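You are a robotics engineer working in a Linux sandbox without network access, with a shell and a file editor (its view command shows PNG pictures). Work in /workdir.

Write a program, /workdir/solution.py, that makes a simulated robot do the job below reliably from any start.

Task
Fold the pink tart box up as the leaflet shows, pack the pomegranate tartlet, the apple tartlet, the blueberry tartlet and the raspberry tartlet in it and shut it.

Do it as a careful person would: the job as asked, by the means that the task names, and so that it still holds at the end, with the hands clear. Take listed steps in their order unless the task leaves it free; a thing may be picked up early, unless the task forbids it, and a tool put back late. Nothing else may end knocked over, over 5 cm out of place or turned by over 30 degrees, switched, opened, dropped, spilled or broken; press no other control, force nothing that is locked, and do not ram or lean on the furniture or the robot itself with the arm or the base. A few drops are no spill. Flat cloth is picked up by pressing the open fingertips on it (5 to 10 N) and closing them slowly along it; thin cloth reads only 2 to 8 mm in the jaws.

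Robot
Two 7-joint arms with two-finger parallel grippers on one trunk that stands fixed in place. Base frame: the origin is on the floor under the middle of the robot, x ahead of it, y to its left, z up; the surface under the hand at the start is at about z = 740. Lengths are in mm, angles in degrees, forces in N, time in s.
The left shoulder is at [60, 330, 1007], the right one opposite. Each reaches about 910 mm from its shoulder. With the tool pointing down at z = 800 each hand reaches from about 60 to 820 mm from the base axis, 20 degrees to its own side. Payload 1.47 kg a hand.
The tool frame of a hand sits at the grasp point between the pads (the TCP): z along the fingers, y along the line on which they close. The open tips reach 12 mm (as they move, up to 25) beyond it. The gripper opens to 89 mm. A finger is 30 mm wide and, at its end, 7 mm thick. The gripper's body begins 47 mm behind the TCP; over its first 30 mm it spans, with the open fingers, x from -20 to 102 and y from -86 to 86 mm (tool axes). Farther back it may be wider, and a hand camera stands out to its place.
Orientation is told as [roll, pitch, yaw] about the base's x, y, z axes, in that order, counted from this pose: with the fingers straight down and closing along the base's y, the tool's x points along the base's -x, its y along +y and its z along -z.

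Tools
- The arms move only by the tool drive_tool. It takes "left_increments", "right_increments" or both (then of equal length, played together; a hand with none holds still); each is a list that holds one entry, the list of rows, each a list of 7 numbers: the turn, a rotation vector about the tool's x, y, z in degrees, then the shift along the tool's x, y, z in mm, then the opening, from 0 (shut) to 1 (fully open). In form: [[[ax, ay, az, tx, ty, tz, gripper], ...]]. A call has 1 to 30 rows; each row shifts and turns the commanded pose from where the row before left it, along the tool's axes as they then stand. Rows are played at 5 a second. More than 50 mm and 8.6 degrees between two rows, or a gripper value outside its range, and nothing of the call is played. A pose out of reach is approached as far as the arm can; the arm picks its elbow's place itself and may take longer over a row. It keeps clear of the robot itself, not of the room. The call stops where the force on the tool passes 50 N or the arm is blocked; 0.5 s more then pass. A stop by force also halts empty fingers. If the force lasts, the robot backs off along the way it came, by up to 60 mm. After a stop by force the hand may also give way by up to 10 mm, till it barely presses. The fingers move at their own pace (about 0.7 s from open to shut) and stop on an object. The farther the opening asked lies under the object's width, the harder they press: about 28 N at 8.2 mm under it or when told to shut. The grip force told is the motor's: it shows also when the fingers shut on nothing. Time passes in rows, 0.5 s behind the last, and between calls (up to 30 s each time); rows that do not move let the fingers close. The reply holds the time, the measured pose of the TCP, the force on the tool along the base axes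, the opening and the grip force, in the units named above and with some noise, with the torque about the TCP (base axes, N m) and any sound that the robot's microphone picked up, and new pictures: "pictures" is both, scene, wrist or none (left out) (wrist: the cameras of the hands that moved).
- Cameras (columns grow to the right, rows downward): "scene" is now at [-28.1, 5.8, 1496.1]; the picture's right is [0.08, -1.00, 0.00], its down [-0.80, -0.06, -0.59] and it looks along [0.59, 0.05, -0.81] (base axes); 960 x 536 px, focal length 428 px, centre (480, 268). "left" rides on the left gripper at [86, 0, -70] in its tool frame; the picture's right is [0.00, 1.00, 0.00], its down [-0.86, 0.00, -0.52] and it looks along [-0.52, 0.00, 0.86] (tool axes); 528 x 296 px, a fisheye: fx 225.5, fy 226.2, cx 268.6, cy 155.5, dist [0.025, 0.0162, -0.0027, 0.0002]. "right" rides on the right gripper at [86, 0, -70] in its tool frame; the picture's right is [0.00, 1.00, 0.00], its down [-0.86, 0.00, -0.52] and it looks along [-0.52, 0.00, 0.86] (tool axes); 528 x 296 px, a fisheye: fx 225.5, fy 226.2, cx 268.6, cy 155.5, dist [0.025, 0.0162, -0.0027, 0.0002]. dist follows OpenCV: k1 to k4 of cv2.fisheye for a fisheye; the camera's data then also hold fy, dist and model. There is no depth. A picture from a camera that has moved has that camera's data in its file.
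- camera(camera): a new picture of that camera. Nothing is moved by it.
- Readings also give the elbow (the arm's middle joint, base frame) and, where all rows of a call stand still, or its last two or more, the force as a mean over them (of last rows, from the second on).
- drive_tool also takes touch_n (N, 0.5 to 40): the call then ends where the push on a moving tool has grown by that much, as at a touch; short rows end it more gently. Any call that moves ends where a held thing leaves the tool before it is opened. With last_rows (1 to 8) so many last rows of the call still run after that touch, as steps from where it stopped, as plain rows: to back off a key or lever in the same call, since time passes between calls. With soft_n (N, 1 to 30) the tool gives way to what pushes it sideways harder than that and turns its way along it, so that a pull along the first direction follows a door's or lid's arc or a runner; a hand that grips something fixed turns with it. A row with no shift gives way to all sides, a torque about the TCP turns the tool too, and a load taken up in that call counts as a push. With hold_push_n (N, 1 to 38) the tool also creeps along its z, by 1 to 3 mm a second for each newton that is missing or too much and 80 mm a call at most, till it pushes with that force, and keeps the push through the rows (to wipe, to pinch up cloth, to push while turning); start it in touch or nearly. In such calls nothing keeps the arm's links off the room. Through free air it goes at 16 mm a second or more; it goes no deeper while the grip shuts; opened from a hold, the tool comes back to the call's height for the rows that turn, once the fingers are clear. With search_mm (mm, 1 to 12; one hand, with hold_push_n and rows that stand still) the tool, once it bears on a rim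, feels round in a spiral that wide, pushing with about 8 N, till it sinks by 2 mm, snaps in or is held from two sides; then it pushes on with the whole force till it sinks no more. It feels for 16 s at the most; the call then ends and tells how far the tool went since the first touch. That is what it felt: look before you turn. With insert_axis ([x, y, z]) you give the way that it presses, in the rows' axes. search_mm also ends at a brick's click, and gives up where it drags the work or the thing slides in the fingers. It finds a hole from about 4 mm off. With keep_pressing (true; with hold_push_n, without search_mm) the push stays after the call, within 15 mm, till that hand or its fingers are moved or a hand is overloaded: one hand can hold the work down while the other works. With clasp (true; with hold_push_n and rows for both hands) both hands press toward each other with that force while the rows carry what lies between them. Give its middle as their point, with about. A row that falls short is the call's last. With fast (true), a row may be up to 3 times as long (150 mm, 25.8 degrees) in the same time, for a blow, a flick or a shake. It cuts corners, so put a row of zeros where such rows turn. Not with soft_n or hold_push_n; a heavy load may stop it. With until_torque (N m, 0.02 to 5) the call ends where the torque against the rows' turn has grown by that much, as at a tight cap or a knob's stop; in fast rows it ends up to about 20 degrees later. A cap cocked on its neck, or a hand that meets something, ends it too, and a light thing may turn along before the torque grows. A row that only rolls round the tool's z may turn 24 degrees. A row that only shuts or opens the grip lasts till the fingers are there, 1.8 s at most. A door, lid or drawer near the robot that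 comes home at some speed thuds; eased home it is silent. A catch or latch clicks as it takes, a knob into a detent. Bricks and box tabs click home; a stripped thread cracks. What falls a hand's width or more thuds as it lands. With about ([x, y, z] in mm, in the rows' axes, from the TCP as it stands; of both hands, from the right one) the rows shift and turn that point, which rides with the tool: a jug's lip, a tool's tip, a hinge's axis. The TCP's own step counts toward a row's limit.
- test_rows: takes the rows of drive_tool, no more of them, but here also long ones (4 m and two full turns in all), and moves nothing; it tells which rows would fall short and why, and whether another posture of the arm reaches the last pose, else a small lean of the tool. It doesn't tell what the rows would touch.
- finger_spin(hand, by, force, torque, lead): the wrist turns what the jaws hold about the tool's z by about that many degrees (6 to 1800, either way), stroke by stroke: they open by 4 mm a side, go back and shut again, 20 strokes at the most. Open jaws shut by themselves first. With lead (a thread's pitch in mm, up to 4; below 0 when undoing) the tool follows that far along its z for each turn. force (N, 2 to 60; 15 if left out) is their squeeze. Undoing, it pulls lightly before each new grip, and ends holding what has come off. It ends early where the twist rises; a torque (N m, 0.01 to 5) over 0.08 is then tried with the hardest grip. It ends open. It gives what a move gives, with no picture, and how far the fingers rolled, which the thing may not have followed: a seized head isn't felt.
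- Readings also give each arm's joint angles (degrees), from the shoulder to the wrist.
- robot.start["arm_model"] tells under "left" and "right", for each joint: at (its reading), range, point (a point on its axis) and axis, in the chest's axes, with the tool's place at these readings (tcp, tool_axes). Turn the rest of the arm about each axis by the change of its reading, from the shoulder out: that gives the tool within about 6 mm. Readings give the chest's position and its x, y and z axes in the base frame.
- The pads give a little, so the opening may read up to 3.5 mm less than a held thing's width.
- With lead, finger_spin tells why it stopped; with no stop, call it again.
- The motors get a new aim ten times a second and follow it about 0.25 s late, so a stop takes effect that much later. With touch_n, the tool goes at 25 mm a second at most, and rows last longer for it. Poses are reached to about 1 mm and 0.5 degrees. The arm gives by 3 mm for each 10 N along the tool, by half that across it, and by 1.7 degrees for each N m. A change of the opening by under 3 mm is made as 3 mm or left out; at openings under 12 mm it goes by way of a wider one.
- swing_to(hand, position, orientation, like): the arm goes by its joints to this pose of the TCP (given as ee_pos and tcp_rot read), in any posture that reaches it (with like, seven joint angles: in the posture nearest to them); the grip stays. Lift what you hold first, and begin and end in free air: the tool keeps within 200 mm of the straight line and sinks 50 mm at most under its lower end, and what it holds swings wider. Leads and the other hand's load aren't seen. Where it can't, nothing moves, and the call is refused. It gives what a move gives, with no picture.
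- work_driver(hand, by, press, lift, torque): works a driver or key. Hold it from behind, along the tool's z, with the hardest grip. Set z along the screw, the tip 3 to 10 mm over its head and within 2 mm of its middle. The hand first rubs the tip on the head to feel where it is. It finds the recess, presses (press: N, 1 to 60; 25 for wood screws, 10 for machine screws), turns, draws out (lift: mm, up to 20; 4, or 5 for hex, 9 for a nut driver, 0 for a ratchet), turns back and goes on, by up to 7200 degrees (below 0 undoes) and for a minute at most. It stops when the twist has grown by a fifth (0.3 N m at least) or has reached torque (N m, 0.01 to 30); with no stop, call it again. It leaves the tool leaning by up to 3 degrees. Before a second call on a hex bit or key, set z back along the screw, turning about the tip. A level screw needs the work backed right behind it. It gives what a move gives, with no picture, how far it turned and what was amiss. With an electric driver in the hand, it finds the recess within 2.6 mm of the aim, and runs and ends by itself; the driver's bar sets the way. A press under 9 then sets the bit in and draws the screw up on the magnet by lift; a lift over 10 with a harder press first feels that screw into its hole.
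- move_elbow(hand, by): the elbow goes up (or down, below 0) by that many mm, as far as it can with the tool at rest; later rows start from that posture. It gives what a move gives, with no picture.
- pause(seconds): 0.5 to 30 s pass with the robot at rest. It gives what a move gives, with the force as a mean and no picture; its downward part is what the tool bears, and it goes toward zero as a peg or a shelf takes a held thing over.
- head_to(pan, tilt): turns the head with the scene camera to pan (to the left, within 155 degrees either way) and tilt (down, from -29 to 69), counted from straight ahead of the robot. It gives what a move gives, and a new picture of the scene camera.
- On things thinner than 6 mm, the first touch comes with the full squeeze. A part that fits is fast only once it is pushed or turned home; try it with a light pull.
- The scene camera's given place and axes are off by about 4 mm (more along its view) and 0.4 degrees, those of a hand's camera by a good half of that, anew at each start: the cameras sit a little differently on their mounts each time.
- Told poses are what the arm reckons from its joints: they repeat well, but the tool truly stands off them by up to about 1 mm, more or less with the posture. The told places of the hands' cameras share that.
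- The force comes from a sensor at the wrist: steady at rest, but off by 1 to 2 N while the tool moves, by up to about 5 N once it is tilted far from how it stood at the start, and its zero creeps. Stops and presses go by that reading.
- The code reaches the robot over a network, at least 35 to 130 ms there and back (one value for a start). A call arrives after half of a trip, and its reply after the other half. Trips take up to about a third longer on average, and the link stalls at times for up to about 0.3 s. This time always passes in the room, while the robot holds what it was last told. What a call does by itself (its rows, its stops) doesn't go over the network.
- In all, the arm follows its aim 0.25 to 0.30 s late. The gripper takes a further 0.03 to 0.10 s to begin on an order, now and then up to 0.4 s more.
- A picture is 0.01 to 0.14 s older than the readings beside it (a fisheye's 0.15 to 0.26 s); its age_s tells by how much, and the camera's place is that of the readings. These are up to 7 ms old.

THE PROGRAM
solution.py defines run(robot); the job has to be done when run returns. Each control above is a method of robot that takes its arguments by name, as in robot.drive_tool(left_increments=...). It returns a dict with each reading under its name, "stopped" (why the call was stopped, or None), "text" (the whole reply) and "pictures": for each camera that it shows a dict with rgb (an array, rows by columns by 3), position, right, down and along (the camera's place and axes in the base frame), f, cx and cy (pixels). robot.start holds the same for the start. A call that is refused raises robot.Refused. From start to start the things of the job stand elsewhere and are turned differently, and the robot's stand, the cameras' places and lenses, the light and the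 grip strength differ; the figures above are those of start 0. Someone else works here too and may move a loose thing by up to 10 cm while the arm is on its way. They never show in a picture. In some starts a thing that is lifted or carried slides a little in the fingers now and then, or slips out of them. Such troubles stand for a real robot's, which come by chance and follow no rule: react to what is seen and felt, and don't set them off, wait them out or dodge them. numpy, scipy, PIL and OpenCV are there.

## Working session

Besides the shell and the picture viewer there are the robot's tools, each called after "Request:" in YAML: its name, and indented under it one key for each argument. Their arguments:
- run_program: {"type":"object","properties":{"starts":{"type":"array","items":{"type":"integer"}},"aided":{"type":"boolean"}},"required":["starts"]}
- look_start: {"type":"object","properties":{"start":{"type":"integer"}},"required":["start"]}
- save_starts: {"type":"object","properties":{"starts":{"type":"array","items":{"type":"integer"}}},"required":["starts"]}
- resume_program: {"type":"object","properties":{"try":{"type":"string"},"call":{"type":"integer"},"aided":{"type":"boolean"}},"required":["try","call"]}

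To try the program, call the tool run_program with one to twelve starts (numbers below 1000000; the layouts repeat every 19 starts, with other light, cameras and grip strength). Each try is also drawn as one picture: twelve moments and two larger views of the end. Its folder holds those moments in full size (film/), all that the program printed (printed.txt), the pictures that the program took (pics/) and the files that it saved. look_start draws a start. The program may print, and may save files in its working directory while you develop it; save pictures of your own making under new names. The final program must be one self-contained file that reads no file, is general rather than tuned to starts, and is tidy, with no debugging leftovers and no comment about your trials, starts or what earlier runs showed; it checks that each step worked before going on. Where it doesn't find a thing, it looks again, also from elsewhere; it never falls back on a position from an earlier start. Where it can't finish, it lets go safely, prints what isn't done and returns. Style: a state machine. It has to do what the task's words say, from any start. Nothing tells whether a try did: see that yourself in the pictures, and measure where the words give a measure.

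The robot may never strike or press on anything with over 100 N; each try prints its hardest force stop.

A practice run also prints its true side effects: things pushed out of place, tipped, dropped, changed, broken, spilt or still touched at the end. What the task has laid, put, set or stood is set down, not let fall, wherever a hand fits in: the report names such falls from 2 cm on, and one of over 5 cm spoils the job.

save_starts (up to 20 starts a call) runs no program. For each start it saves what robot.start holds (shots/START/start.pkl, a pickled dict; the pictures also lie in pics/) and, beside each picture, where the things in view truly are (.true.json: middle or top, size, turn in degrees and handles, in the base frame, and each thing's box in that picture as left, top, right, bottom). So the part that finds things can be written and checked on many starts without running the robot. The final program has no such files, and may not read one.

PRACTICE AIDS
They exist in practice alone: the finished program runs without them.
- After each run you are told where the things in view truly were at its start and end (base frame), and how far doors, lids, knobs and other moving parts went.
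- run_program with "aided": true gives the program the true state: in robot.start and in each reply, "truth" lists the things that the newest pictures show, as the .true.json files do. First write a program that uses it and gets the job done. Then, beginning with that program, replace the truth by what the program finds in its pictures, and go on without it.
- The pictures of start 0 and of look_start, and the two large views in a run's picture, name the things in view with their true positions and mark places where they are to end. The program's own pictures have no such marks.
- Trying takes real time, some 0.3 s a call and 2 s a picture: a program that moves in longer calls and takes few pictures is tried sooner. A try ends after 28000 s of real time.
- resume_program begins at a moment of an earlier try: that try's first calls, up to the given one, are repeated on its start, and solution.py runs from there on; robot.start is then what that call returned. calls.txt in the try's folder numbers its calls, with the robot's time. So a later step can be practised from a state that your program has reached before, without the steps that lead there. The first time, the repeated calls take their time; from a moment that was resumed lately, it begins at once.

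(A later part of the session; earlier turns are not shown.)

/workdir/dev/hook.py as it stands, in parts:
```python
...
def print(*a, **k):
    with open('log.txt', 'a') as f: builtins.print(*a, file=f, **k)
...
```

Request:
run_program:
  starts: [100,105,109]
  aided: true

```text
start 100: the program ran to its end; ended at 102 s after 74 calls; force stops 0; side effects: tart raspberry broken; picture: runs/028_start100/film.png
truly, at the start (base frame, mm): pink tart box middle [338.0, 87.0, 741.0], turned 3.0 degrees; pomegranate tartlet middle [570.0, 182.0, 761.0], turned -90.0 degrees; pink tart box inside top [338.0, 89.0, 743.0], turned 3.0 degrees; apple tartlet middle [570.0, 90.0, 761.0], turned -50.0 degrees; blueberry tartlet middle [569.0, -2.0, 761.0], turned -10.0 degrees; raspberry tartlet middle [568.0, -94.0, 761.0], turned 30.0 degrees; pink tart box right front ear middle [455.0, -25.0, 741.0], turned to -0.0 degrees (shut 90.0, open 0.0); pink tart box inner wall middle [346.0, -87.0, 741.0], turned to 0.0 degrees (shut 90.0, open 0.0); pink tart box wall top middle [345.0, -59.0, 741.0], turned to -0.0 degrees (shut 90.0, open 0.0); pink tart box right back ear middle [444.0, 209.0, 741.0], turned to 0.0 degrees (shut 90.0, open 0.0); pink tart box front wall middle [343.0, -30.0, 741.0], turned to -0.0 degrees (shut 90.0, open 0.0); pink tart box back wall middle [333.0, 205.0, 741.0], turned to -0.0 degrees (shut 90.0, open 0.0); pink tart box right lid wing middle [429.0, 324.0, 741.0], turned to 0.0 degrees (shut 90.0, open 0.0); tart board middle [569.0, 44.0, 744.0], turned -90.0 degrees; pink tart box lid middle [327.0, 316.0, 741.0], turned to 0.0 degrees (shut 90.0, open 0.0); pink tart box right side middle [450.0, 93.0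, 741.0], turned to 0.0 degrees (shut 90.0, open 0.0)
truly, at the end (base frame, mm): pink tart box middle [338.0, 87.0, 741.0], turned 3.0 degrees; pomegranate tartlet middle [570.0, 182.0, 761.0], turned -91.0 degrees; pink tart box inside top [338.0, 89.0, 743.0], turned 3.0 degrees; apple tartlet middle [572.0, 90.0, 761.0], turned -51.0 degrees; blueberry tartlet middle [571.0, -2.0, 761.0], turned -10.0 degrees; raspberry tartlet middle [571.0, -94.0, 761.0], turned 30.0 degrees; lolly stick middle [470.0, 510.0, 795.0], turned -90.0 degrees; lolly stick middle [520.0, 510.0, 795.0], turned -90.0 degrees; lolly stick middle [470.0, 555.0, 795.0], turned -90.0 degrees; lolly stick middle [520.0, 555.0, 795.0], turned -90.0 degrees; pink tart box right lid wing middle [429.0, 324.0, 741.0], turned to 0.0 degrees (shut 90.0, open 0.0); stand post middle [470.0, 600.0, 793.0], turned -90.0 degrees; stand post middle [520.0, 600.0, 793.0], turned -90.0 degrees; yellow mould lid middle [388.0, 522.0, 750.0], turned -90.0 degrees; drying block middle [495.0, 555.0, 753.0], turned -90.0 degrees; pink tart box lid flap middle [322.0, 424.0, 741.0], turned to 0.0 degrees (shut 90.0, open 0.0)
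truly, parts that move: pink tart box right front ear turns from 90 (shut) to 0 (open) degrees: -0 at the start, -0 to -0 on the way, -0 at the end; pink tart box inner wall turns from 90 (shut) to 0 (open) degrees: 0 at the start, 0 to 0 on the way, 0 at the end; pink tart box wall top turns from 90 (shut) to 0 (open) degrees: -0 at the start, -0 to -0 on the way, -0 at the end; pink tart box right back ear turns from 90 (shut) to 0 (open) degrees: 0 at the start, 0 to 0 on the way, 0 at the end; pink tart box front wall turns from 90 (shut) to 0 (open) degrees: -0 at the start, -0 to -0 on the way, -0 at the end; pink tart box back wall turns from 90 (shut) to 0 (open) degrees: -0 at the start, -0 to -0 on the way, -0 at the end; pink tart box right lid wing turns from 90 (shut) to 0 (open) degrees: 0 at the start, 0 to 0 on the way, 0 at the end; pink tart box lid turns from 90 (shut) to 0 (open) degrees: 0 at the start, 0 to 0 on the way, 0 at the end

start 105: the program ran to its end; ended at 105 s after 77 calls; force stops 0; side effects: none; picture: runs/028_start105/film.png
truly, at the start (base frame, mm): pink tart box middle [529.0, -48.0, 741.0], turned 20.0 degrees; pomegranate tartlet middle [737.0, 210.0, 761.0], turned -86.0 degrees; pink tart box inside top [529.0, -47.0, 743.0], turned 20.0 degrees; apple tartlet middle [744.0, 118.0, 761.0], turned -46.0 degrees; blueberry tartlet middle [750.0, 26.0, 761.0], turned -6.0 degrees; raspberry tartlet middle [756.0, -66.0, 761.0], turned 34.0 degrees; pink tart box lid middle [451.0, 167.0, 741.0], turned to 0.0 degrees (shut 90.0, open 0.0); pink tart box right lid wing middle [546.0, 205.0, 741.0], turned to 0.0 degrees (shut 90.0, open 0.0); pink tart box lid flap middle [415.0, 268.0,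 741.0], turned to 0.0 degrees (shut 90.0, open 0.0); pink tart box left lid wing middle [354.0, 136.0, 741.0], turned to 0.0 degrees (shut 90.0, open 0.0); pink tart box back wall middle [489.0, 62.0, 741.0], turned to -0.0 degrees (shut 90.0, open 0.0); pink tart box right back ear middle [595.0, 100.0, 741.0], turned to 0.0 degrees (shut 90.0, open 0.0); pink tart box left back ear middle [384.0, 24.0, 741.0], turned to 0.0 degrees (shut 90.0, open 0.0); pink tart box left side middle [424.0, -86.0, 741.0], turned to 0.0 degrees (shut 90.0, open 0.0); lolly stick middle [620.0, 460.0, 795.0], turned -90.0 degrees; pink tart box left front ear middle [464.0, -197.0, 741.0], turned to -0.0 degrees (shut 90.0, open 0.0)
truly, at the end (base frame, mm): pink tart box middle [529.0, -48.0, 741.0], turned 20.0 degrees; pomegranate tartlet middle [739.0, 210.0, 761.0], turned -87.0 degrees; pink tart box inside top [529.0, -47.0, 743.0], turned 20.0 degrees; apple tartlet middle [744.0, 118.0, 761.0], turned -47.0 degrees; blueberry tartlet middle [750.0, 26.0, 761.0], turned -7.0 degrees; raspberry tartlet middle [757.0, -66.0, 761.0], turned 33.0 degrees; lolly stick middle [620.0, 460.0, 795.0], turned -90.0 degrees; lolly stick middle [620.0, 505.0, 795.0], turned -90.0 degrees; red mould lid middle [460.0, 472.0, 750.0], turned -90.0 degrees; yellow mould lid middle [538.0, 472.0, 750.0], turned -90.0 degrees; lolly stick middle [670.0, 460.0, 795.0], turned -90.0 degrees; lolly stick middle [670.0, 505.0, 795.0], turned -90.0 degrees; green mould lid middle [460.0, 550.0, 750.0], turned -90.0 degrees; stand post middle [620.0, 550.0, 793.0], turned -90.0 degrees; pink tart box lid flap middle [415.0, 268.0, 741.0], turned to 0.0 degrees (shut 90.0, open 0.0); blue mould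 lid middle [538.0, 550.0, 750.0], turned -90.0 degrees
truly, parts that move: pink tart box lid turns from 90 (shut) to 0 (open) degrees: 0 at the start, 0 to 0 on the way, 0 at the end; pink tart box right lid wing turns from 90 (shut) to 0 (open) degrees: 0 at the start, 0 to 0 on the way, 0 at the end; pink tart box lid flap turns from 90 (shut) to 0 (open) degrees: 0 at the start, 0 to 0 on the way, 0 at the end; pink tart box left lid wing turns from 90 (shut) to 0 (open) degrees: 0 at the start, 0 to 0 on the way, 0 at the end; pink tart box back wall turns from 90 (shut) to 0 (open) degrees: -0 at the start, -0 to -0 on the way, -0 at the end; pink tart box right back ear turns from 90 (shut) to 0 (open) degrees: 0 at the start, 0 to 0 on the way, 0 at the end; pink tart box left back ear turns from 90 (shut) to 0 (open) degrees: 0 at the start, 0 to 0 on the way, 0 at the end; pink tart box left side turns from 90 (shut) to 0 (open) degrees: 0 at the start, 0 to 0 on the way, 0 at the end

start 109: the program ran to its end; ended at 110 s after 76 calls; force stops 0; side effects: tart raspberry broken; picture: runs/028_start109/film.png
truly, at the start (base frame, mm): pink tart box middle [477.0, -178.0, 741.0], turned 18.0 degrees; pomegranate tartlet middle [677.0, 59.0, 761.0], turned -86.0 degrees; pink tart box inside top [476.0, -176.0, 743.0], turned 18.0 degrees; apple tartlet middle [684.0, -33.0, 761.0], turned -46.0 degrees; blueberry tartlet middle [691.0, -125.0, 761.0], turned -6.0 degrees; raspberry tartlet middle [698.0, -216.0, 761.0], turned 34.0 degrees; pink tart box left side middle [370.0, -213.0, 741.0], turned to 0.0 degrees (shut 90.0, open 0.0); pink tart box right lid wing middle [500.0, 75.0, 741.0], turned to 0.0 degrees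 (shut 90.0, open 0.0); pink tart box lid middle [405.0, 40.0, 741.0], turned to 0.0 degrees (shut 90.0, open 0.0); pink tart box lid flap middle [371.0, 142.0, 741.0], turned to 0.0 degrees (shut 90.0, open 0.0); pink tart box left front ear middle [407.0, -324.0, 741.0], turned to -0.0 degrees (shut 90.0, open 0.0); pink tart box front wall middle [513.0, -289.0, 741.0], turned to -0.0 degrees (shut 90.0, open 0.0); pink tart box left back ear middle [334.0, -102.0, 741.0], turned to 0.0 degrees (shut 90.0, open 0.0); pink tart box wall top middle [522.0, -316.0, 741.0], turned to -0.0 degrees (shut 90.0, open 0.0); pink tart box back wall middle [440.0, -66.0, 741.0], turned to -0.0 degrees (shut 90.0, open 0.0); pink tart box inner wall middle [531.0, -343.0, 741.0], turned to -0.0 degrees (shut 90.0, open 0.0)
truly, at the end (base frame, mm): pink tart box middle [477.0, -178.0, 741.0], turned 18.0 degrees; pomegranate tartlet middle [676.0, 62.0, 761.0], turned -86.0 degrees; pink tart box inside top [476.0, -176.0, 743.0], turned 18.0 degrees; apple tartlet middle [684.0, -33.0, 761.0], turned -46.0 degrees; blueberry tartlet middle [692.0, -124.0, 761.0], turned -6.0 degrees; raspberry tartlet middle [699.0, -215.0, 761.0], turned 34.0 degrees; lolly stick middle [570.0, 405.0, 795.0], turned -90.0 degrees; lolly stick middle [570.0, 360.0, 795.0], turned -90.0 degrees; stand post middle [570.0, 450.0, 793.0], turned -90.0 degrees; lolly stick middle [620.0, 405.0, 795.0], turned -90.0 degrees; lolly stick middle [620.0, 360.0, 795.0], turned -90.0 degrees; yellow mould lid middle [488.0, 372.0, 750.0], turned -90.0 degrees; blue mould lid middle [488.0, 450.0, 750.0], turned -90.0 degrees; stand post middle [620.0, 450.0, 793.0], turned -90.0 degrees; red mould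 lid middle [410.0, 372.0, 750.0], turned -90.0 degrees; green mould lid middle [410.0, 450.0, 750.0], turned -90.0 degrees
truly, parts that move: pink tart box left side turns from 90 (shut) to 0 (open) degrees: 0 at the start, 0 to 0 on the way, 0 at the end; pink tart box right lid wing turns from 90 (shut) to 0 (open) degrees: 0 at the start, 0 to 0 on the way, 0 at the end; pink tart box lid turns from 90 (shut) to 0 (open) degrees: 0 at the start, 0 to 0 on the way, 0 at the end; pink tart box lid flap turns from 90 (shut) to 0 (open) degrees: 0 at the start, 0 to 0 on the way, 0 at the end; pink tart box left front ear turns from 90 (shut) to 0 (open) degrees: -0 at the start, -0 to -0 on the way, -0 at the end; pink tart box front wall turns from 90 (shut) to 0 (open) degrees: -0 at the start, -0 to -0 on the way, -0 at the end; pink tart box left back ear turns from 90 (shut) to 0 (open) degrees: 0 at the start, 0 to 0 on the way, 0 at the end; pink tart box wall top turns from 90 (shut) to 0 (open) degrees: -0 at the start, -0 to -0 on the way, -0 at the end
```

```bash
cd /workdir; for s in 100 105 109; do echo $s; python3 - <<E
import re
o=''
for l in open('runs/028_start$s/log.txt'):
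    if 'tartlet' in l[:25] and not l.startswith('held'): print(o); o=l[:12]
    elif l.startswith('held'): o+=' HELD '+re.search(r"centre': (\[.*?\]).*tilt': (\S+)",l).expand(r'\1 \2')
    else:
        m=re.search(r' o(\d+\.\d)/(\d+\.\d)',l)
        if m and 20<float(m[1])<60: o+=f' {m[1]}/{m[2]}'+('!' if 'left the' in l else '')
print(o)
E
done
```

```text
100

pomegranate  54.0/0.1 50.4/1.4 47.6/2.6 47.6/2.8 HELD [571.0, 183.0, 828.0] 0, 47.6/2.0 47.6/2.5
apple tartle 54.0/0.1 50.0/1.4 47.6/2.3 45.6/5.7! 44.4/2.8 HELD [572.0, 90.0, 830.0] 0, 44.4/2.5 44.4/2.6
blueberry ta 53.6/0.1 50.4/1.6 48.8/4.4! 45.6/6.2! 44.4/3.2 HELD [571.0, -2.0, 828.0] 1, 44.4/2.7 44.0/3.3
raspberry ta 53.6/0.0 51.2/1.0! 46.8/2.6 45.6/4.3 42.4/7.9 39.6/8.6 39.2/8.5 HELD [570.0, -94.0, 827.0] 0, 39.2/8.7 39.2/8.6
105

pomegranate  53.5/0.0 51.1/0.9 47.9/2.0 47.9/1.8 HELD [738.0, 210.0, 828.0] 0, 47.9/1.5 47.9/0.9
apple tartle 53.5/0.1 51.1/0.2 47.9/1.8 45.5/3.4 42.7/6.2 42.7/5.8 HELD [744.0, 118.0, 828.0] 0, 42.7/6.0 42.7/5.9
blueberry ta 53.9/0.1 51.1/0.9! 48.3/2.2 45.1/4.3 43.8/5.5 43.8/5.8 HELD [750.0, 26.0, 828.0] 0, 43.8/5.5 43.8/6.0
raspberry ta 53.9/0.0 51.1/0.0! 47.9/1.6 45.5/3.4 42.7/6.3 39.9/9.0 39.9/8.4 HELD [757.0, -66.0, 828.0] 0, 39.9/8.1 39.9/8.9
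109

pomegranate  53.9/0.0 50.8/1.2 47.9/2.2 47.6/2.0 HELD [676.0, 61.0, 828.0] 0, 47.6/1.6 47.6/1.6
apple tartle 54.2/0.1 50.8/1.4 47.9/2.0 44.4/0.9 42.7/7.7 42.7/7.2 HELD [684.0, -32.0, 828.0] 0, 42.7/7.7 42.7/7.6
blueberry ta 53.5/0.2 51.1/0.2! 47.6/2.7 45.5/4.2 43.0/8.0 42.7/7.7 HELD [691.0, -124.0, 828.0] 0, 42.7/7.3 42.7/7.6
raspberry ta 53.9/0.0 51.1/1.5! 47.9/2.4 45.1/4.7 43.0/7.7 39.5/9.4 39.5/8.1 HELD [699.0, -215.0, 826.0] 0, 39.5/8.7 39.5/8.6
```

```bash
cd /workdir && ls . dev src && cat src/a_base.py
```

```text
.:
__pycache__
dev
pics
runs
shots
solution.py
src
start0
v

dev:
e1.py
e10.py
e11.py
e12.py
e13.py
e14.py
e15.py
e16.py
e2.py
e3.py
e4.py
e5.py
e6.py
e7.py
e8.py
e9.py
hook.py
lib.py
mk.sh
mock.py
p.sh
sheet.py
sk.py
t1.py
t2.py
t3.py
t4.py
t5.py
t6.py
t7.py
x1.py

src:
a_base.py
"""Fold the pink tart box, pack the four tartlets and shut it.

The job is a state machine (see Job). Before each step the box is measured, by fitting a drawing
of it to a picture, and the next step is chosen from what is still unfolded.

Box frame: origin under the middle of the base, X away from the robot, Y toward the lid, Z up.
Lengths are in mm, angles in degrees, forces in N.
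"""
import itertools
from collections import Counter, namedtuple

import cv2
import numpy as np
from scipy.spatial.transform import Rotation

TABLE = 740.0
LEFT, RIGHT = 'left', 'right'
NEAR, FAR = -1, 1
SHOULDER = {LEFT: (60, 330, 1007), RIGHT: (60, -330, 1007)}
OPEN = 88.9


class Mishap(Exception):
    """A move or a step did not go as planned."""


# ---------------------------------------------------------------- geometry

Aim = namedtuple('Aim', 'position axes opening')
DOWN = np.diag([-1.0, 1.0, -1.0])


def vec(*values):
    return np.array(values, float)


def cos_sin(angle):
    return np.cos(np.radians(angle)), np.sin(np.radians(angle))


def turn(axis, angle):
    """Matrix of a turn about 'x', 'y', 'z' or a unit vector."""
    axis = np.eye(3)['xyz'.index(axis)] if isinstance(axis, str) else axis
    return cv2.Rodrigues(axis * np.radians(angle))[0]


def tool(lean=0.0, tip_out=0.0, heading=0.0):
    """Tool axes with the fingers down and the camera toward +X, the fingers then swung toward
    +Y by lean and toward +X by tip_out, and all of it turned about Z by heading."""
    return turn('z', heading) @ turn('y', -tip_out) @ turn('x', lean) @ np.diag([1.0, -1.0, -1.0])


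def tip_length(opening):
    """How far the fingertips reach beyond the TCP."""
    return np.sqrt(55 ** 2 - (opening / 2 - 9) ** 2) - 30.04


class Frame:
    """A frame that stands on the table."""

    def __init__(self, x, y, yaw=0.0):
        self.origin, self.axes, self.yaw = vec(x, y, TABLE), turn('z', yaw), yaw

    def point(self, local):
        return self.origin + np.asarray(local, float) @ self.axes.T

    def local(self, point):
        return (np.asarray(point, float) - self.origin) @ self.axes

    def aim(self, place, axes, opening=0.0, offset=(0, 0, 0)):
        """Puts the point at offset (tool axes, from the middle of the fingertips) at place."""
        axes = self.axes @ axes
        return Aim(self.point(place) - axes @ (vec(*offset) + vec(0, 0, tip_length(opening))), axes, opening)

    def against(self, axes, hinge, flat, folded, angle, radius):
        """Shut fingers on the outside of a panel that has turned by angle from flat toward folded."""
        c, s = cos_sin(angle)
        along, outward = c * vec(*flat) + s * vec(*folded), s * vec(*flat) - c * vec(*folded)
        corner = np.clip(outward @ axes / 0.3, -1, 1) * vec(15, 6.5, 0)
        return self.aim(vec(*hinge) + radius * along + 1.5 * outward + axes @ corner, axes)

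    def pitched(self, angle):
        """This frame tipped up about the foot of the front wall."""
        frame, foot = Frame(0, 0, self.yaw), vec(0, -93, 0)
        frame.axes = self.axes @ turn('x', angle)
        frame.origin = self.point(foot) - frame.axes @ foot
        return frame


# ---------------------------------------------------------------- arms

class Arms:
    """Moves of both hands through absolute aims, on top of the robot's incremental rows."""

    def __init__(self, robot):
        self.robot, self.reading = robot, dict(robot.start)
        self.aim = {hand: self.measured(hand) for hand in (LEFT, RIGHT)}
        self.pressing = set()

    def call(self, control, **arguments):
        try:
            reply = getattr(self.robot, control)(**arguments)
        except self.robot.Refused as refusal:
            raise Mishap(f'{control} was refused: {refusal}') from refusal
        self.reading.update(reply)
        return reply

    def measured(self, hand):
        axes = Rotation.from_euler('xyz', self.reading[hand + '_tcp_rot'], degrees=True).as_matrix() @ DOWN
        return Aim(vec(*self.reading[hand + '_ee_pos']), axes, float(np.clip(self.opening(hand), 0, OPEN)))

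    def opening(self, hand):
        return self.reading[hand + '_opening']

    def squeeze(self, hand):
        return self.reading[hand + '_finger_force']

    def sync(self, hand):
        self.aim[hand] = self.measured(hand)._replace(opening=self.aim[hand].opening)

    def subdivide(self, hand, way, step):
        aims = [self.aim[hand]]
        for goal in way:
            start = aims[-1]
            shift = goal.position - start.position
            twist = Rotation.from_matrix(start.axes.T @ goal.axes).as_rotvec()
            count = int(max(np.linalg.norm(shift) / step, np.degrees(np.linalg.norm(twist)) / 8.3)) + 1
            aims += [Aim(start.position + shift * k, start.axes @ Rotation.from_rotvec(twist * k).as_matrix(),
                         goal.opening) for k in np.arange(1, count + 1) / count]
        return aims[1:]

    def rows(self, hand, aims):
        rows = []
        for start, goal in zip([self.aim[hand]] + aims, aims):
            twist = np.degrees(Rotation.from_matrix(start.axes.T @ goal.axes).as_rotvec())
            rows.append([*twist.tolist(), *((goal.position - start.position) @ start.axes).tolist(),
                         float(goal.opening / OPEN)])
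        return rows

    def move_together(self, ways, step=40.0, **options):
        """Plays a way for each hand. Only a stop that was asked for (touch_n) is no mishap."""
        paths = {hand: self.subdivide(hand, way, step) for hand, way in ways.items()}
        length = max(map(len, paths.values()))
        self.pressing -= set(ways)
        for first in range(0, length, 30):
            parts = {hand: (path + path[-1:] * (length - len(path)))[first:first + 30] for hand, path in paths.items()}
            rows = {hand + '_increments': [self.rows(hand, part)] for hand, part in parts.items()}
            reply = self.call('drive_tool', **rows, **options)
            trouble = reply['stopped'] or next((s for s in reply['text'].splitlines() if 'out of reach' in s), None)
            for hand, part in parts.items():
                self.aim[hand] = part[-1]
                if trouble or 'hold_push_n' in options:
                    self.sync(hand)
            if trouble and 'as was asked' in trouble:
                break
            if trouble:
                raise Mishap(trouble)
        return reply

    def move(self, hand, way, **options):
        return self.move_together({hand: way}, **options)

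    def swing(self, hand, aim, like):
        orientation = Rotation.from_matrix(aim.axes @ DOWN).as_euler('xyz', degrees=True)
        reply = self.call('swing_to', hand=hand, position=aim.position.tolist(), orientation=orientation.tolist(),
                          like=[float(angle) for angle in like])
        self.sync(hand)
        if reply['stopped']:
            raise Mishap(reply['stopped'])

    def press(self, hand, aim, force):
        """Bears down from just above aim and keeps doing so while the other hand works."""
        self.move(hand, [aim._replace(position=aim.position + vec(0, 0, 3))])
        # The arm yields away from its shoulder under load; pressing a little toward it cancels that.
        home = (SHOULDER[hand] - aim.position) * vec(1, 1, 0)
        way = (0.3 * home / np.linalg.norm(home) - vec(0, 0, 1)) @ aim.axes
        reply = self.move(hand, [self.aim[hand]] * 8, hold_push_n=force, keep_pressing=True,
                          insert_axis=(way / np.linalg.norm(way)).tolist())
        self.pressing.add(hand)
        return reply

    def lift(self, hand, height):
        """Straight up. After a press the robot's own aim lies deeper than the tool, hence the sync."""
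        above = self.aim[hand]._replace(position=self.aim[hand].position + vec(0, 0, height))
        self.move(hand, [above, above])
        self.sync(hand)

    def set_opening(self, hand, opening, rows=3):
        self.move(hand, [self.aim[hand]._replace(opening=opening)] * rows)

    def wait(self, seconds):
        self.call('pause', seconds=float(seconds))

    def picture(self, camera):
        return self.call('camera', camera=camera)['pictures'][camera]
```

```bash
cd /workdir && cat dev/hook.py dev/mk.sh dev/mock.py dev/x1.py dev/p.sh dev/sheet.py
```

```text
# ======================= development hooks (not part of the final program)
import builtins, pickle, time
np.set_printoptions(precision=1, suppress=True, linewidth=220)
def print(*a, **k):
    with open('log.txt', 'a') as f: builtins.print(*a, file=f, **k)
TRUTH = {}
CALLS = [0]
def _note(rep):
    t = rep.get('truth')
    if t:
        for x in (t['things'] if isinstance(t, dict) else t): TRUTH[x['name']] = dict(x, at=CALLS[0])
_STD = ('clock', 'left_', 'right_', 'chest', 'head', 'left joints', 'right joints', 'stops so')
_call = Arms.call
def _logged(self, control, **arguments):
    if not CALLS[0]: _note(self.robot.start)
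    CALLS[0] += 1
    rep = _call(self, control, **arguments); _note(rep)
    hands = [h for h in (LEFT, RIGHT) if h + '_increments' in arguments or arguments.get('hand') == h]
    extra = [l[:170] for l in rep.get('text', '').split('\n') if control != 'camera' and l.strip() and not l.startswith(_STD)]
    B = getattr(getattr(self, 'job', None), 'box', None) or Frame(0, 0)
    s = ''
    rep_, rep = rep, self.reading
    for h in hands or self.pressing:
        m = self.measured(h)
        s += f" {h[0].upper()} {B.local(m.position + m.axes[:, 2] * tip_length(m.opening))} F{vec(*rep[h + '_ft_force']) @ B.axes} o{rep[h + '_opening']}/{rep[h + '_finger_force']}"
        s += f" j{np.round(rep[h + '_joint angles']).astype(int).tolist()}"
    print(f"  #{CALLS[0]} t{rep['clock']:.0f} {control[:5]}{s}", *extra)
    return rep_
Arms.call = _logged
SHORT = {'left lid wing': 'near wing', 'right lid wing': 'far wing', 'lid': 'lid', 'lid flap': 'flap', 'back wall': 'back', 'front wall': 'front', 'wall top': 'top', 'inner wall': 'inner',
         'left side': 'near side', 'right side': 'far side', 'left back ear': 'near back ear', 'right back ear': 'far back ear', 'left front ear': 'near front ear', 'right front ear': 'far front ear'}
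def true_folds(): return {v: TRUTH['pink tart box ' + k]['now'] for k, v in SHORT.items() if 'pink tart box ' + k in TRUTH}
def abbr(n): return ''.join(w[0] for w in n.split()).upper() if ' ' in n else n
def dump(name, obj):
    with open(name, 'wb') as f: pickle.dump(obj, f)
#!/bin/bash
# concatenates the given files into solution.py
cd /workdir; cat "$@" > solution.py; python3 -m py_compile solution.py
"""Kinematic stand-in for the robot: catches Python errors and checks reach. usage: mock.py layout"""
import sys, os, pickle, json, runpy, numpy as np
sys.path.insert(0, '/workdir/dev'); import lib
from scipy.spatial.transform import Rotation as Rot
class Robot:
    class Refused(Exception): pass
    def __init__(s, layout):
        s.start = pickle.load(open(f'/workdir/shots/{layout}/start.pkl', 'rb')); T = {}
        for c in ('scene', 'left', 'right'):
            for t in json.load(open(f'/workdir/shots/{layout}/pics/000_{c}.true.json'))['things']: T[t['name']] = t
        s.start['truth'] = list(T.values()); s.t = 0.; s.n = 0
        s.K = {h: lib.Kin(s.start, h) for h in ('left', 'right')}
        s.q = {h: np.array(s.start[h + '_joint angles']) for h in s.K}; s.o = {h: 88.9 for h in s.K}
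        s.P = {h: (np.array(s.start[h + '_ee_pos']), lib.rpy(*s.start[h + '_tcp_rot'])) for h in s.K}; s.tag = ''; s.ext = {}; s.ik = True
    def reply(s):
        r = {k: v for k, v in s.start.items() if k not in ('pictures', 'truth', 'arm_model')}; r.update(clock=s.t, text='', pictures={}, stopped=None); s.n += 1
        for h in s.K: r.update({h + '_ee_pos': s.P[h][0].tolist(), h + '_tcp_rot': lib.to_rpy(s.P[h][1]).tolist(), h + '_opening': s.o[h], h + '_joint angles': s.q[h].tolist(), h + '_finger_force': 3.})
        return r
    def solve(s, h, seed=None):
        if not s.ik: return
        s.q[h], e = s.K[h].ik(*s.P[h], s.q[h] if seed is None else seed, n=20 if seed is None else 80)
        q = s.q[h]; w = s.K[h].fk(q)[2][5]; d = np.linalg.norm(w - s.K[h].pt[1])
        x = s.ext.setdefault((s.tag, h), [0, 0, 0, 0]); x[:] = max(x[0], e), max(x[1], d), max(x[2], q[3]), max(x[3], abs(q[6]))
    def drive_tool(s, left_increments=None, right_increments=None, pictures=None, **kw):
        n = set()
        for h, rows in (('left', left_increments), ('right', right_increments)):
            if rows is None: continue
            json.dumps(rows); json.dumps(kw); n.add(len(rows[0])); assert 1 <= len(rows[0]) <= 30
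            for k, r in enumerate(rows[0]):
                assert np.linalg.norm(r[:3]) <= 8.6 and np.linalg.norm(r[3:6]) <= 50 and 0 <= r[6] <= 1, r
                p, R = s.P[h]; s.P[h] = p + R @ np.array(r[3:6]), R @ Rot.from_rotvec(np.radians(r[:3])).as_matrix(); s.o[h] = r[6] * 88.9
                if np.abs(r[:6]).max() > 1e-6 and (k % 2 or k == len(rows[0]) - 1): s.solve(h)
        assert len(n) == 1; s.t += .2 * n.pop() + .6
        return s.reply()
    def swing_to(s, hand, position, orientation, like):
        json.dumps([position, orientation, like]); s.P[hand] = np.array(position), lib.rpy(*orientation); s.solve(hand, like); s.t += 4; return s.reply()
    def pause(s, seconds): assert .5 <= seconds <= 30; s.t += seconds; return s.reply()
    def head_to(s, pan, tilt): json.dumps([pan, tilt]); return dict(s.reply(), pictures={'scene': s.start['pictures']['scene']})
    def camera(s, camera):
        c = dict(s.start['pictures'][camera])
        if camera != 'scene':
            p, R = s.P[camera]; A = R @ lib.CAM_AXES; c.update(position=p + R @ lib.CAM_POS, right=A[:, 0], down=A[:, 1], along=A[:, 2])
        return dict(pictures={camera: c}, text='', stopped=None, truth=s.start['truth'])
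if __name__ == '__main__':
    os.makedirs('/tmp/mock', exist_ok=True); os.chdir('/tmp/mock'); open('log.txt', 'w')
    r = Robot(int(sys.argv[1])); runpy.run_path('/workdir/solution.py')['run'](r); print('ok', r.t, r.n, {k: np.round(v, 2).tolist() for k, v in r.ext.items()})
def look_aim(frame, eye, heading=0.0):
    axes = frame.axes @ tool(0, 17, heading)
    return Aim(frame.point(eye) - axes @ vec(86, 0, -70), axes, 0.0)
def run(robot):
    A = Arms(robot); W = Frame(0, 0)
    A.swing(RIGHT, W.aim((470, -450, 260), tool()), [-16, -10, 0, 120, 0, 70, -16])
    A.swing(LEFT, W.aim((470, 400, 260), tool()), [-10, -10, 0, 120, 0, 70, -10])
    A.move_together({h: [A.aim[h]._replace(opening=0.)] * 3 for h in (LEFT, RIGHT)})
    pics = [('scene', A.picture('scene'), dict(TRUTH))]
    b = TRUTH['pink tart box']; B = Frame(b['centre'][0], b['centre'][1], b['yaw'])
    park = dict(A.aim)
    A.move(LEFT, [look_aim(B, (0, 50, 310))] * 3); pics.append(('blank', A.picture(LEFT), dict(TRUTH)))
    A.move(LEFT, [park[LEFT]])
    names = [n + ' tartlet' for n in ('pomegranate', 'apple', 'blueberry', 'raspberry')]
    for name, limit in zip(names, (2, 3.5, 5.5, 8.5)):
        c = vec(*TRUTH[name]['centre']); d = {h: np.linalg.norm((c - SHOULDER[h])[:2]) for h in (LEFT, RIGHT)}
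        h = RIGHT if d[RIGHT] < max(760, d[LEFT]) else LEFT; other = LEFT if h == RIGHT else RIGHT
        if np.linalg.norm(A.aim[other].position - park[other].position) > 5: A.move(other, [park[other]])
        v = c - SHOULDER[h]; heading = np.clip(np.degrees(np.arctan2(v[1], v[0])), -45, 45)
        R = tool(0, np.clip(np.degrees(np.arcsin((d[h] - 690) / 290)), 10, 25), heading)
        at = lambda z, o: Aim(vec(c[0], c[1], TABLE + z) - R @ vec(0, 0, 10), R, o)
        print(name, c, h, d[h])
        A.move(h, [at(190, 78)] * 3); pics.append(('high ' + name, A.picture(h), dict(TRUTH)))
        A.move(h, [at(95, 78)] * 3); pics.append(('hover ' + name, A.picture(h), dict(TRUTH)))
        c = vec(*TRUTH[name]['centre'])
        A.move(h, [at(95, 78), at(28, 78)], step=25); A.set_opening(h, 62)
        for o in np.arange(54, 25, -3.5):
            try: A.set_opening(h, o, 2)
            except Mishap as e: pass
            if A.squeeze(h) >= limit: break
        dump('pics.pkl', pics); A.move(h, [at(95, o)] * 4, step=15); pics.append(('held ' + name, A.picture(h), dict(TRUTH))); print('held', TRUTH[name])
        A.move(h, [at(36, o)], step=20)
        try: A.move(h, [at(26, o)], step=3, touch_n=2.5)
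        except Mishap as e: print('mishap', e)
        A.set_opening(h, 62); A.lift(h, 150)
    A.move(h, [park[h]]); pics.append(('end', A.picture('scene'), dict(TRUTH)))
    dump('pics.pkl', pics)
#!/bin/bash
cd /workdir; d=$(ls -d runs/${1}* | tail -1); echo $d; cut -c1-${2:-260} $d/log.txt
import sys, cv2, numpy as np, glob
def sheet(files, out='v/a.png', cols=3, w=630, crop=None, flip=False):
    ims = []
    for f in files:
        i = cv2.imread(f)
        if crop: i = i[crop[1]:crop[3], crop[0]:crop[2]]
        if flip and 'scene' not in f: i = cv2.rotate(i, cv2.ROTATE_180)
        h = int(round(w * (i.shape[0] / i.shape[1] if crop else .56)))
        i = cv2.resize(i, (w, h), interpolation=cv2.INTER_CUBIC if w > i.shape[1] else cv2.INTER_AREA)
        cv2.putText(i, f.split('/')[-1][:-4], (4, 16), cv2.FONT_HERSHEY_SIMPLEX, .55, (0, 255, 255), 2)
        ims.append(i)
    while len(ims) % cols: ims.append(ims[0] * 0)
    cv2.imwrite(out, np.vstack([np.hstack(ims[k:k + cols]) for k in range(0, len(ims), cols)]))
if __name__ == '__main__':
    import argparse
    a = argparse.ArgumentParser(); a.add_argument('pat', nargs='?', default='*'); a.add_argument('-r'); a.add_argument('-c', type=int, default=3); a.add_argument('-w', type=int, default=560)
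    a.add_argument('--crop'); a.add_argument('-s', default=':'); a.add_argument('-o', default='v/a.png'); a.add_argument('--flip', action='store_true'); a.add_argument('--film', action='store_true')
    a = a.parse_args()
    run = sorted(glob.glob('runs/' + (a.r or '') + '*'))[-1]
    f = sorted(sum([glob.glob(f"{run}/{'film' if a.film else 'pics'}/*{p}.png") for p in a.pat.split(',')], []))
    f = eval('f[' + a.s + ']'); print(run, [x.split('/')[-1][:-4] for x in f])
    sheet(f, a.o, a.c, a.w, [int(v) for v in a.crop.split(',')] if a.crop else None, a.flip)
```

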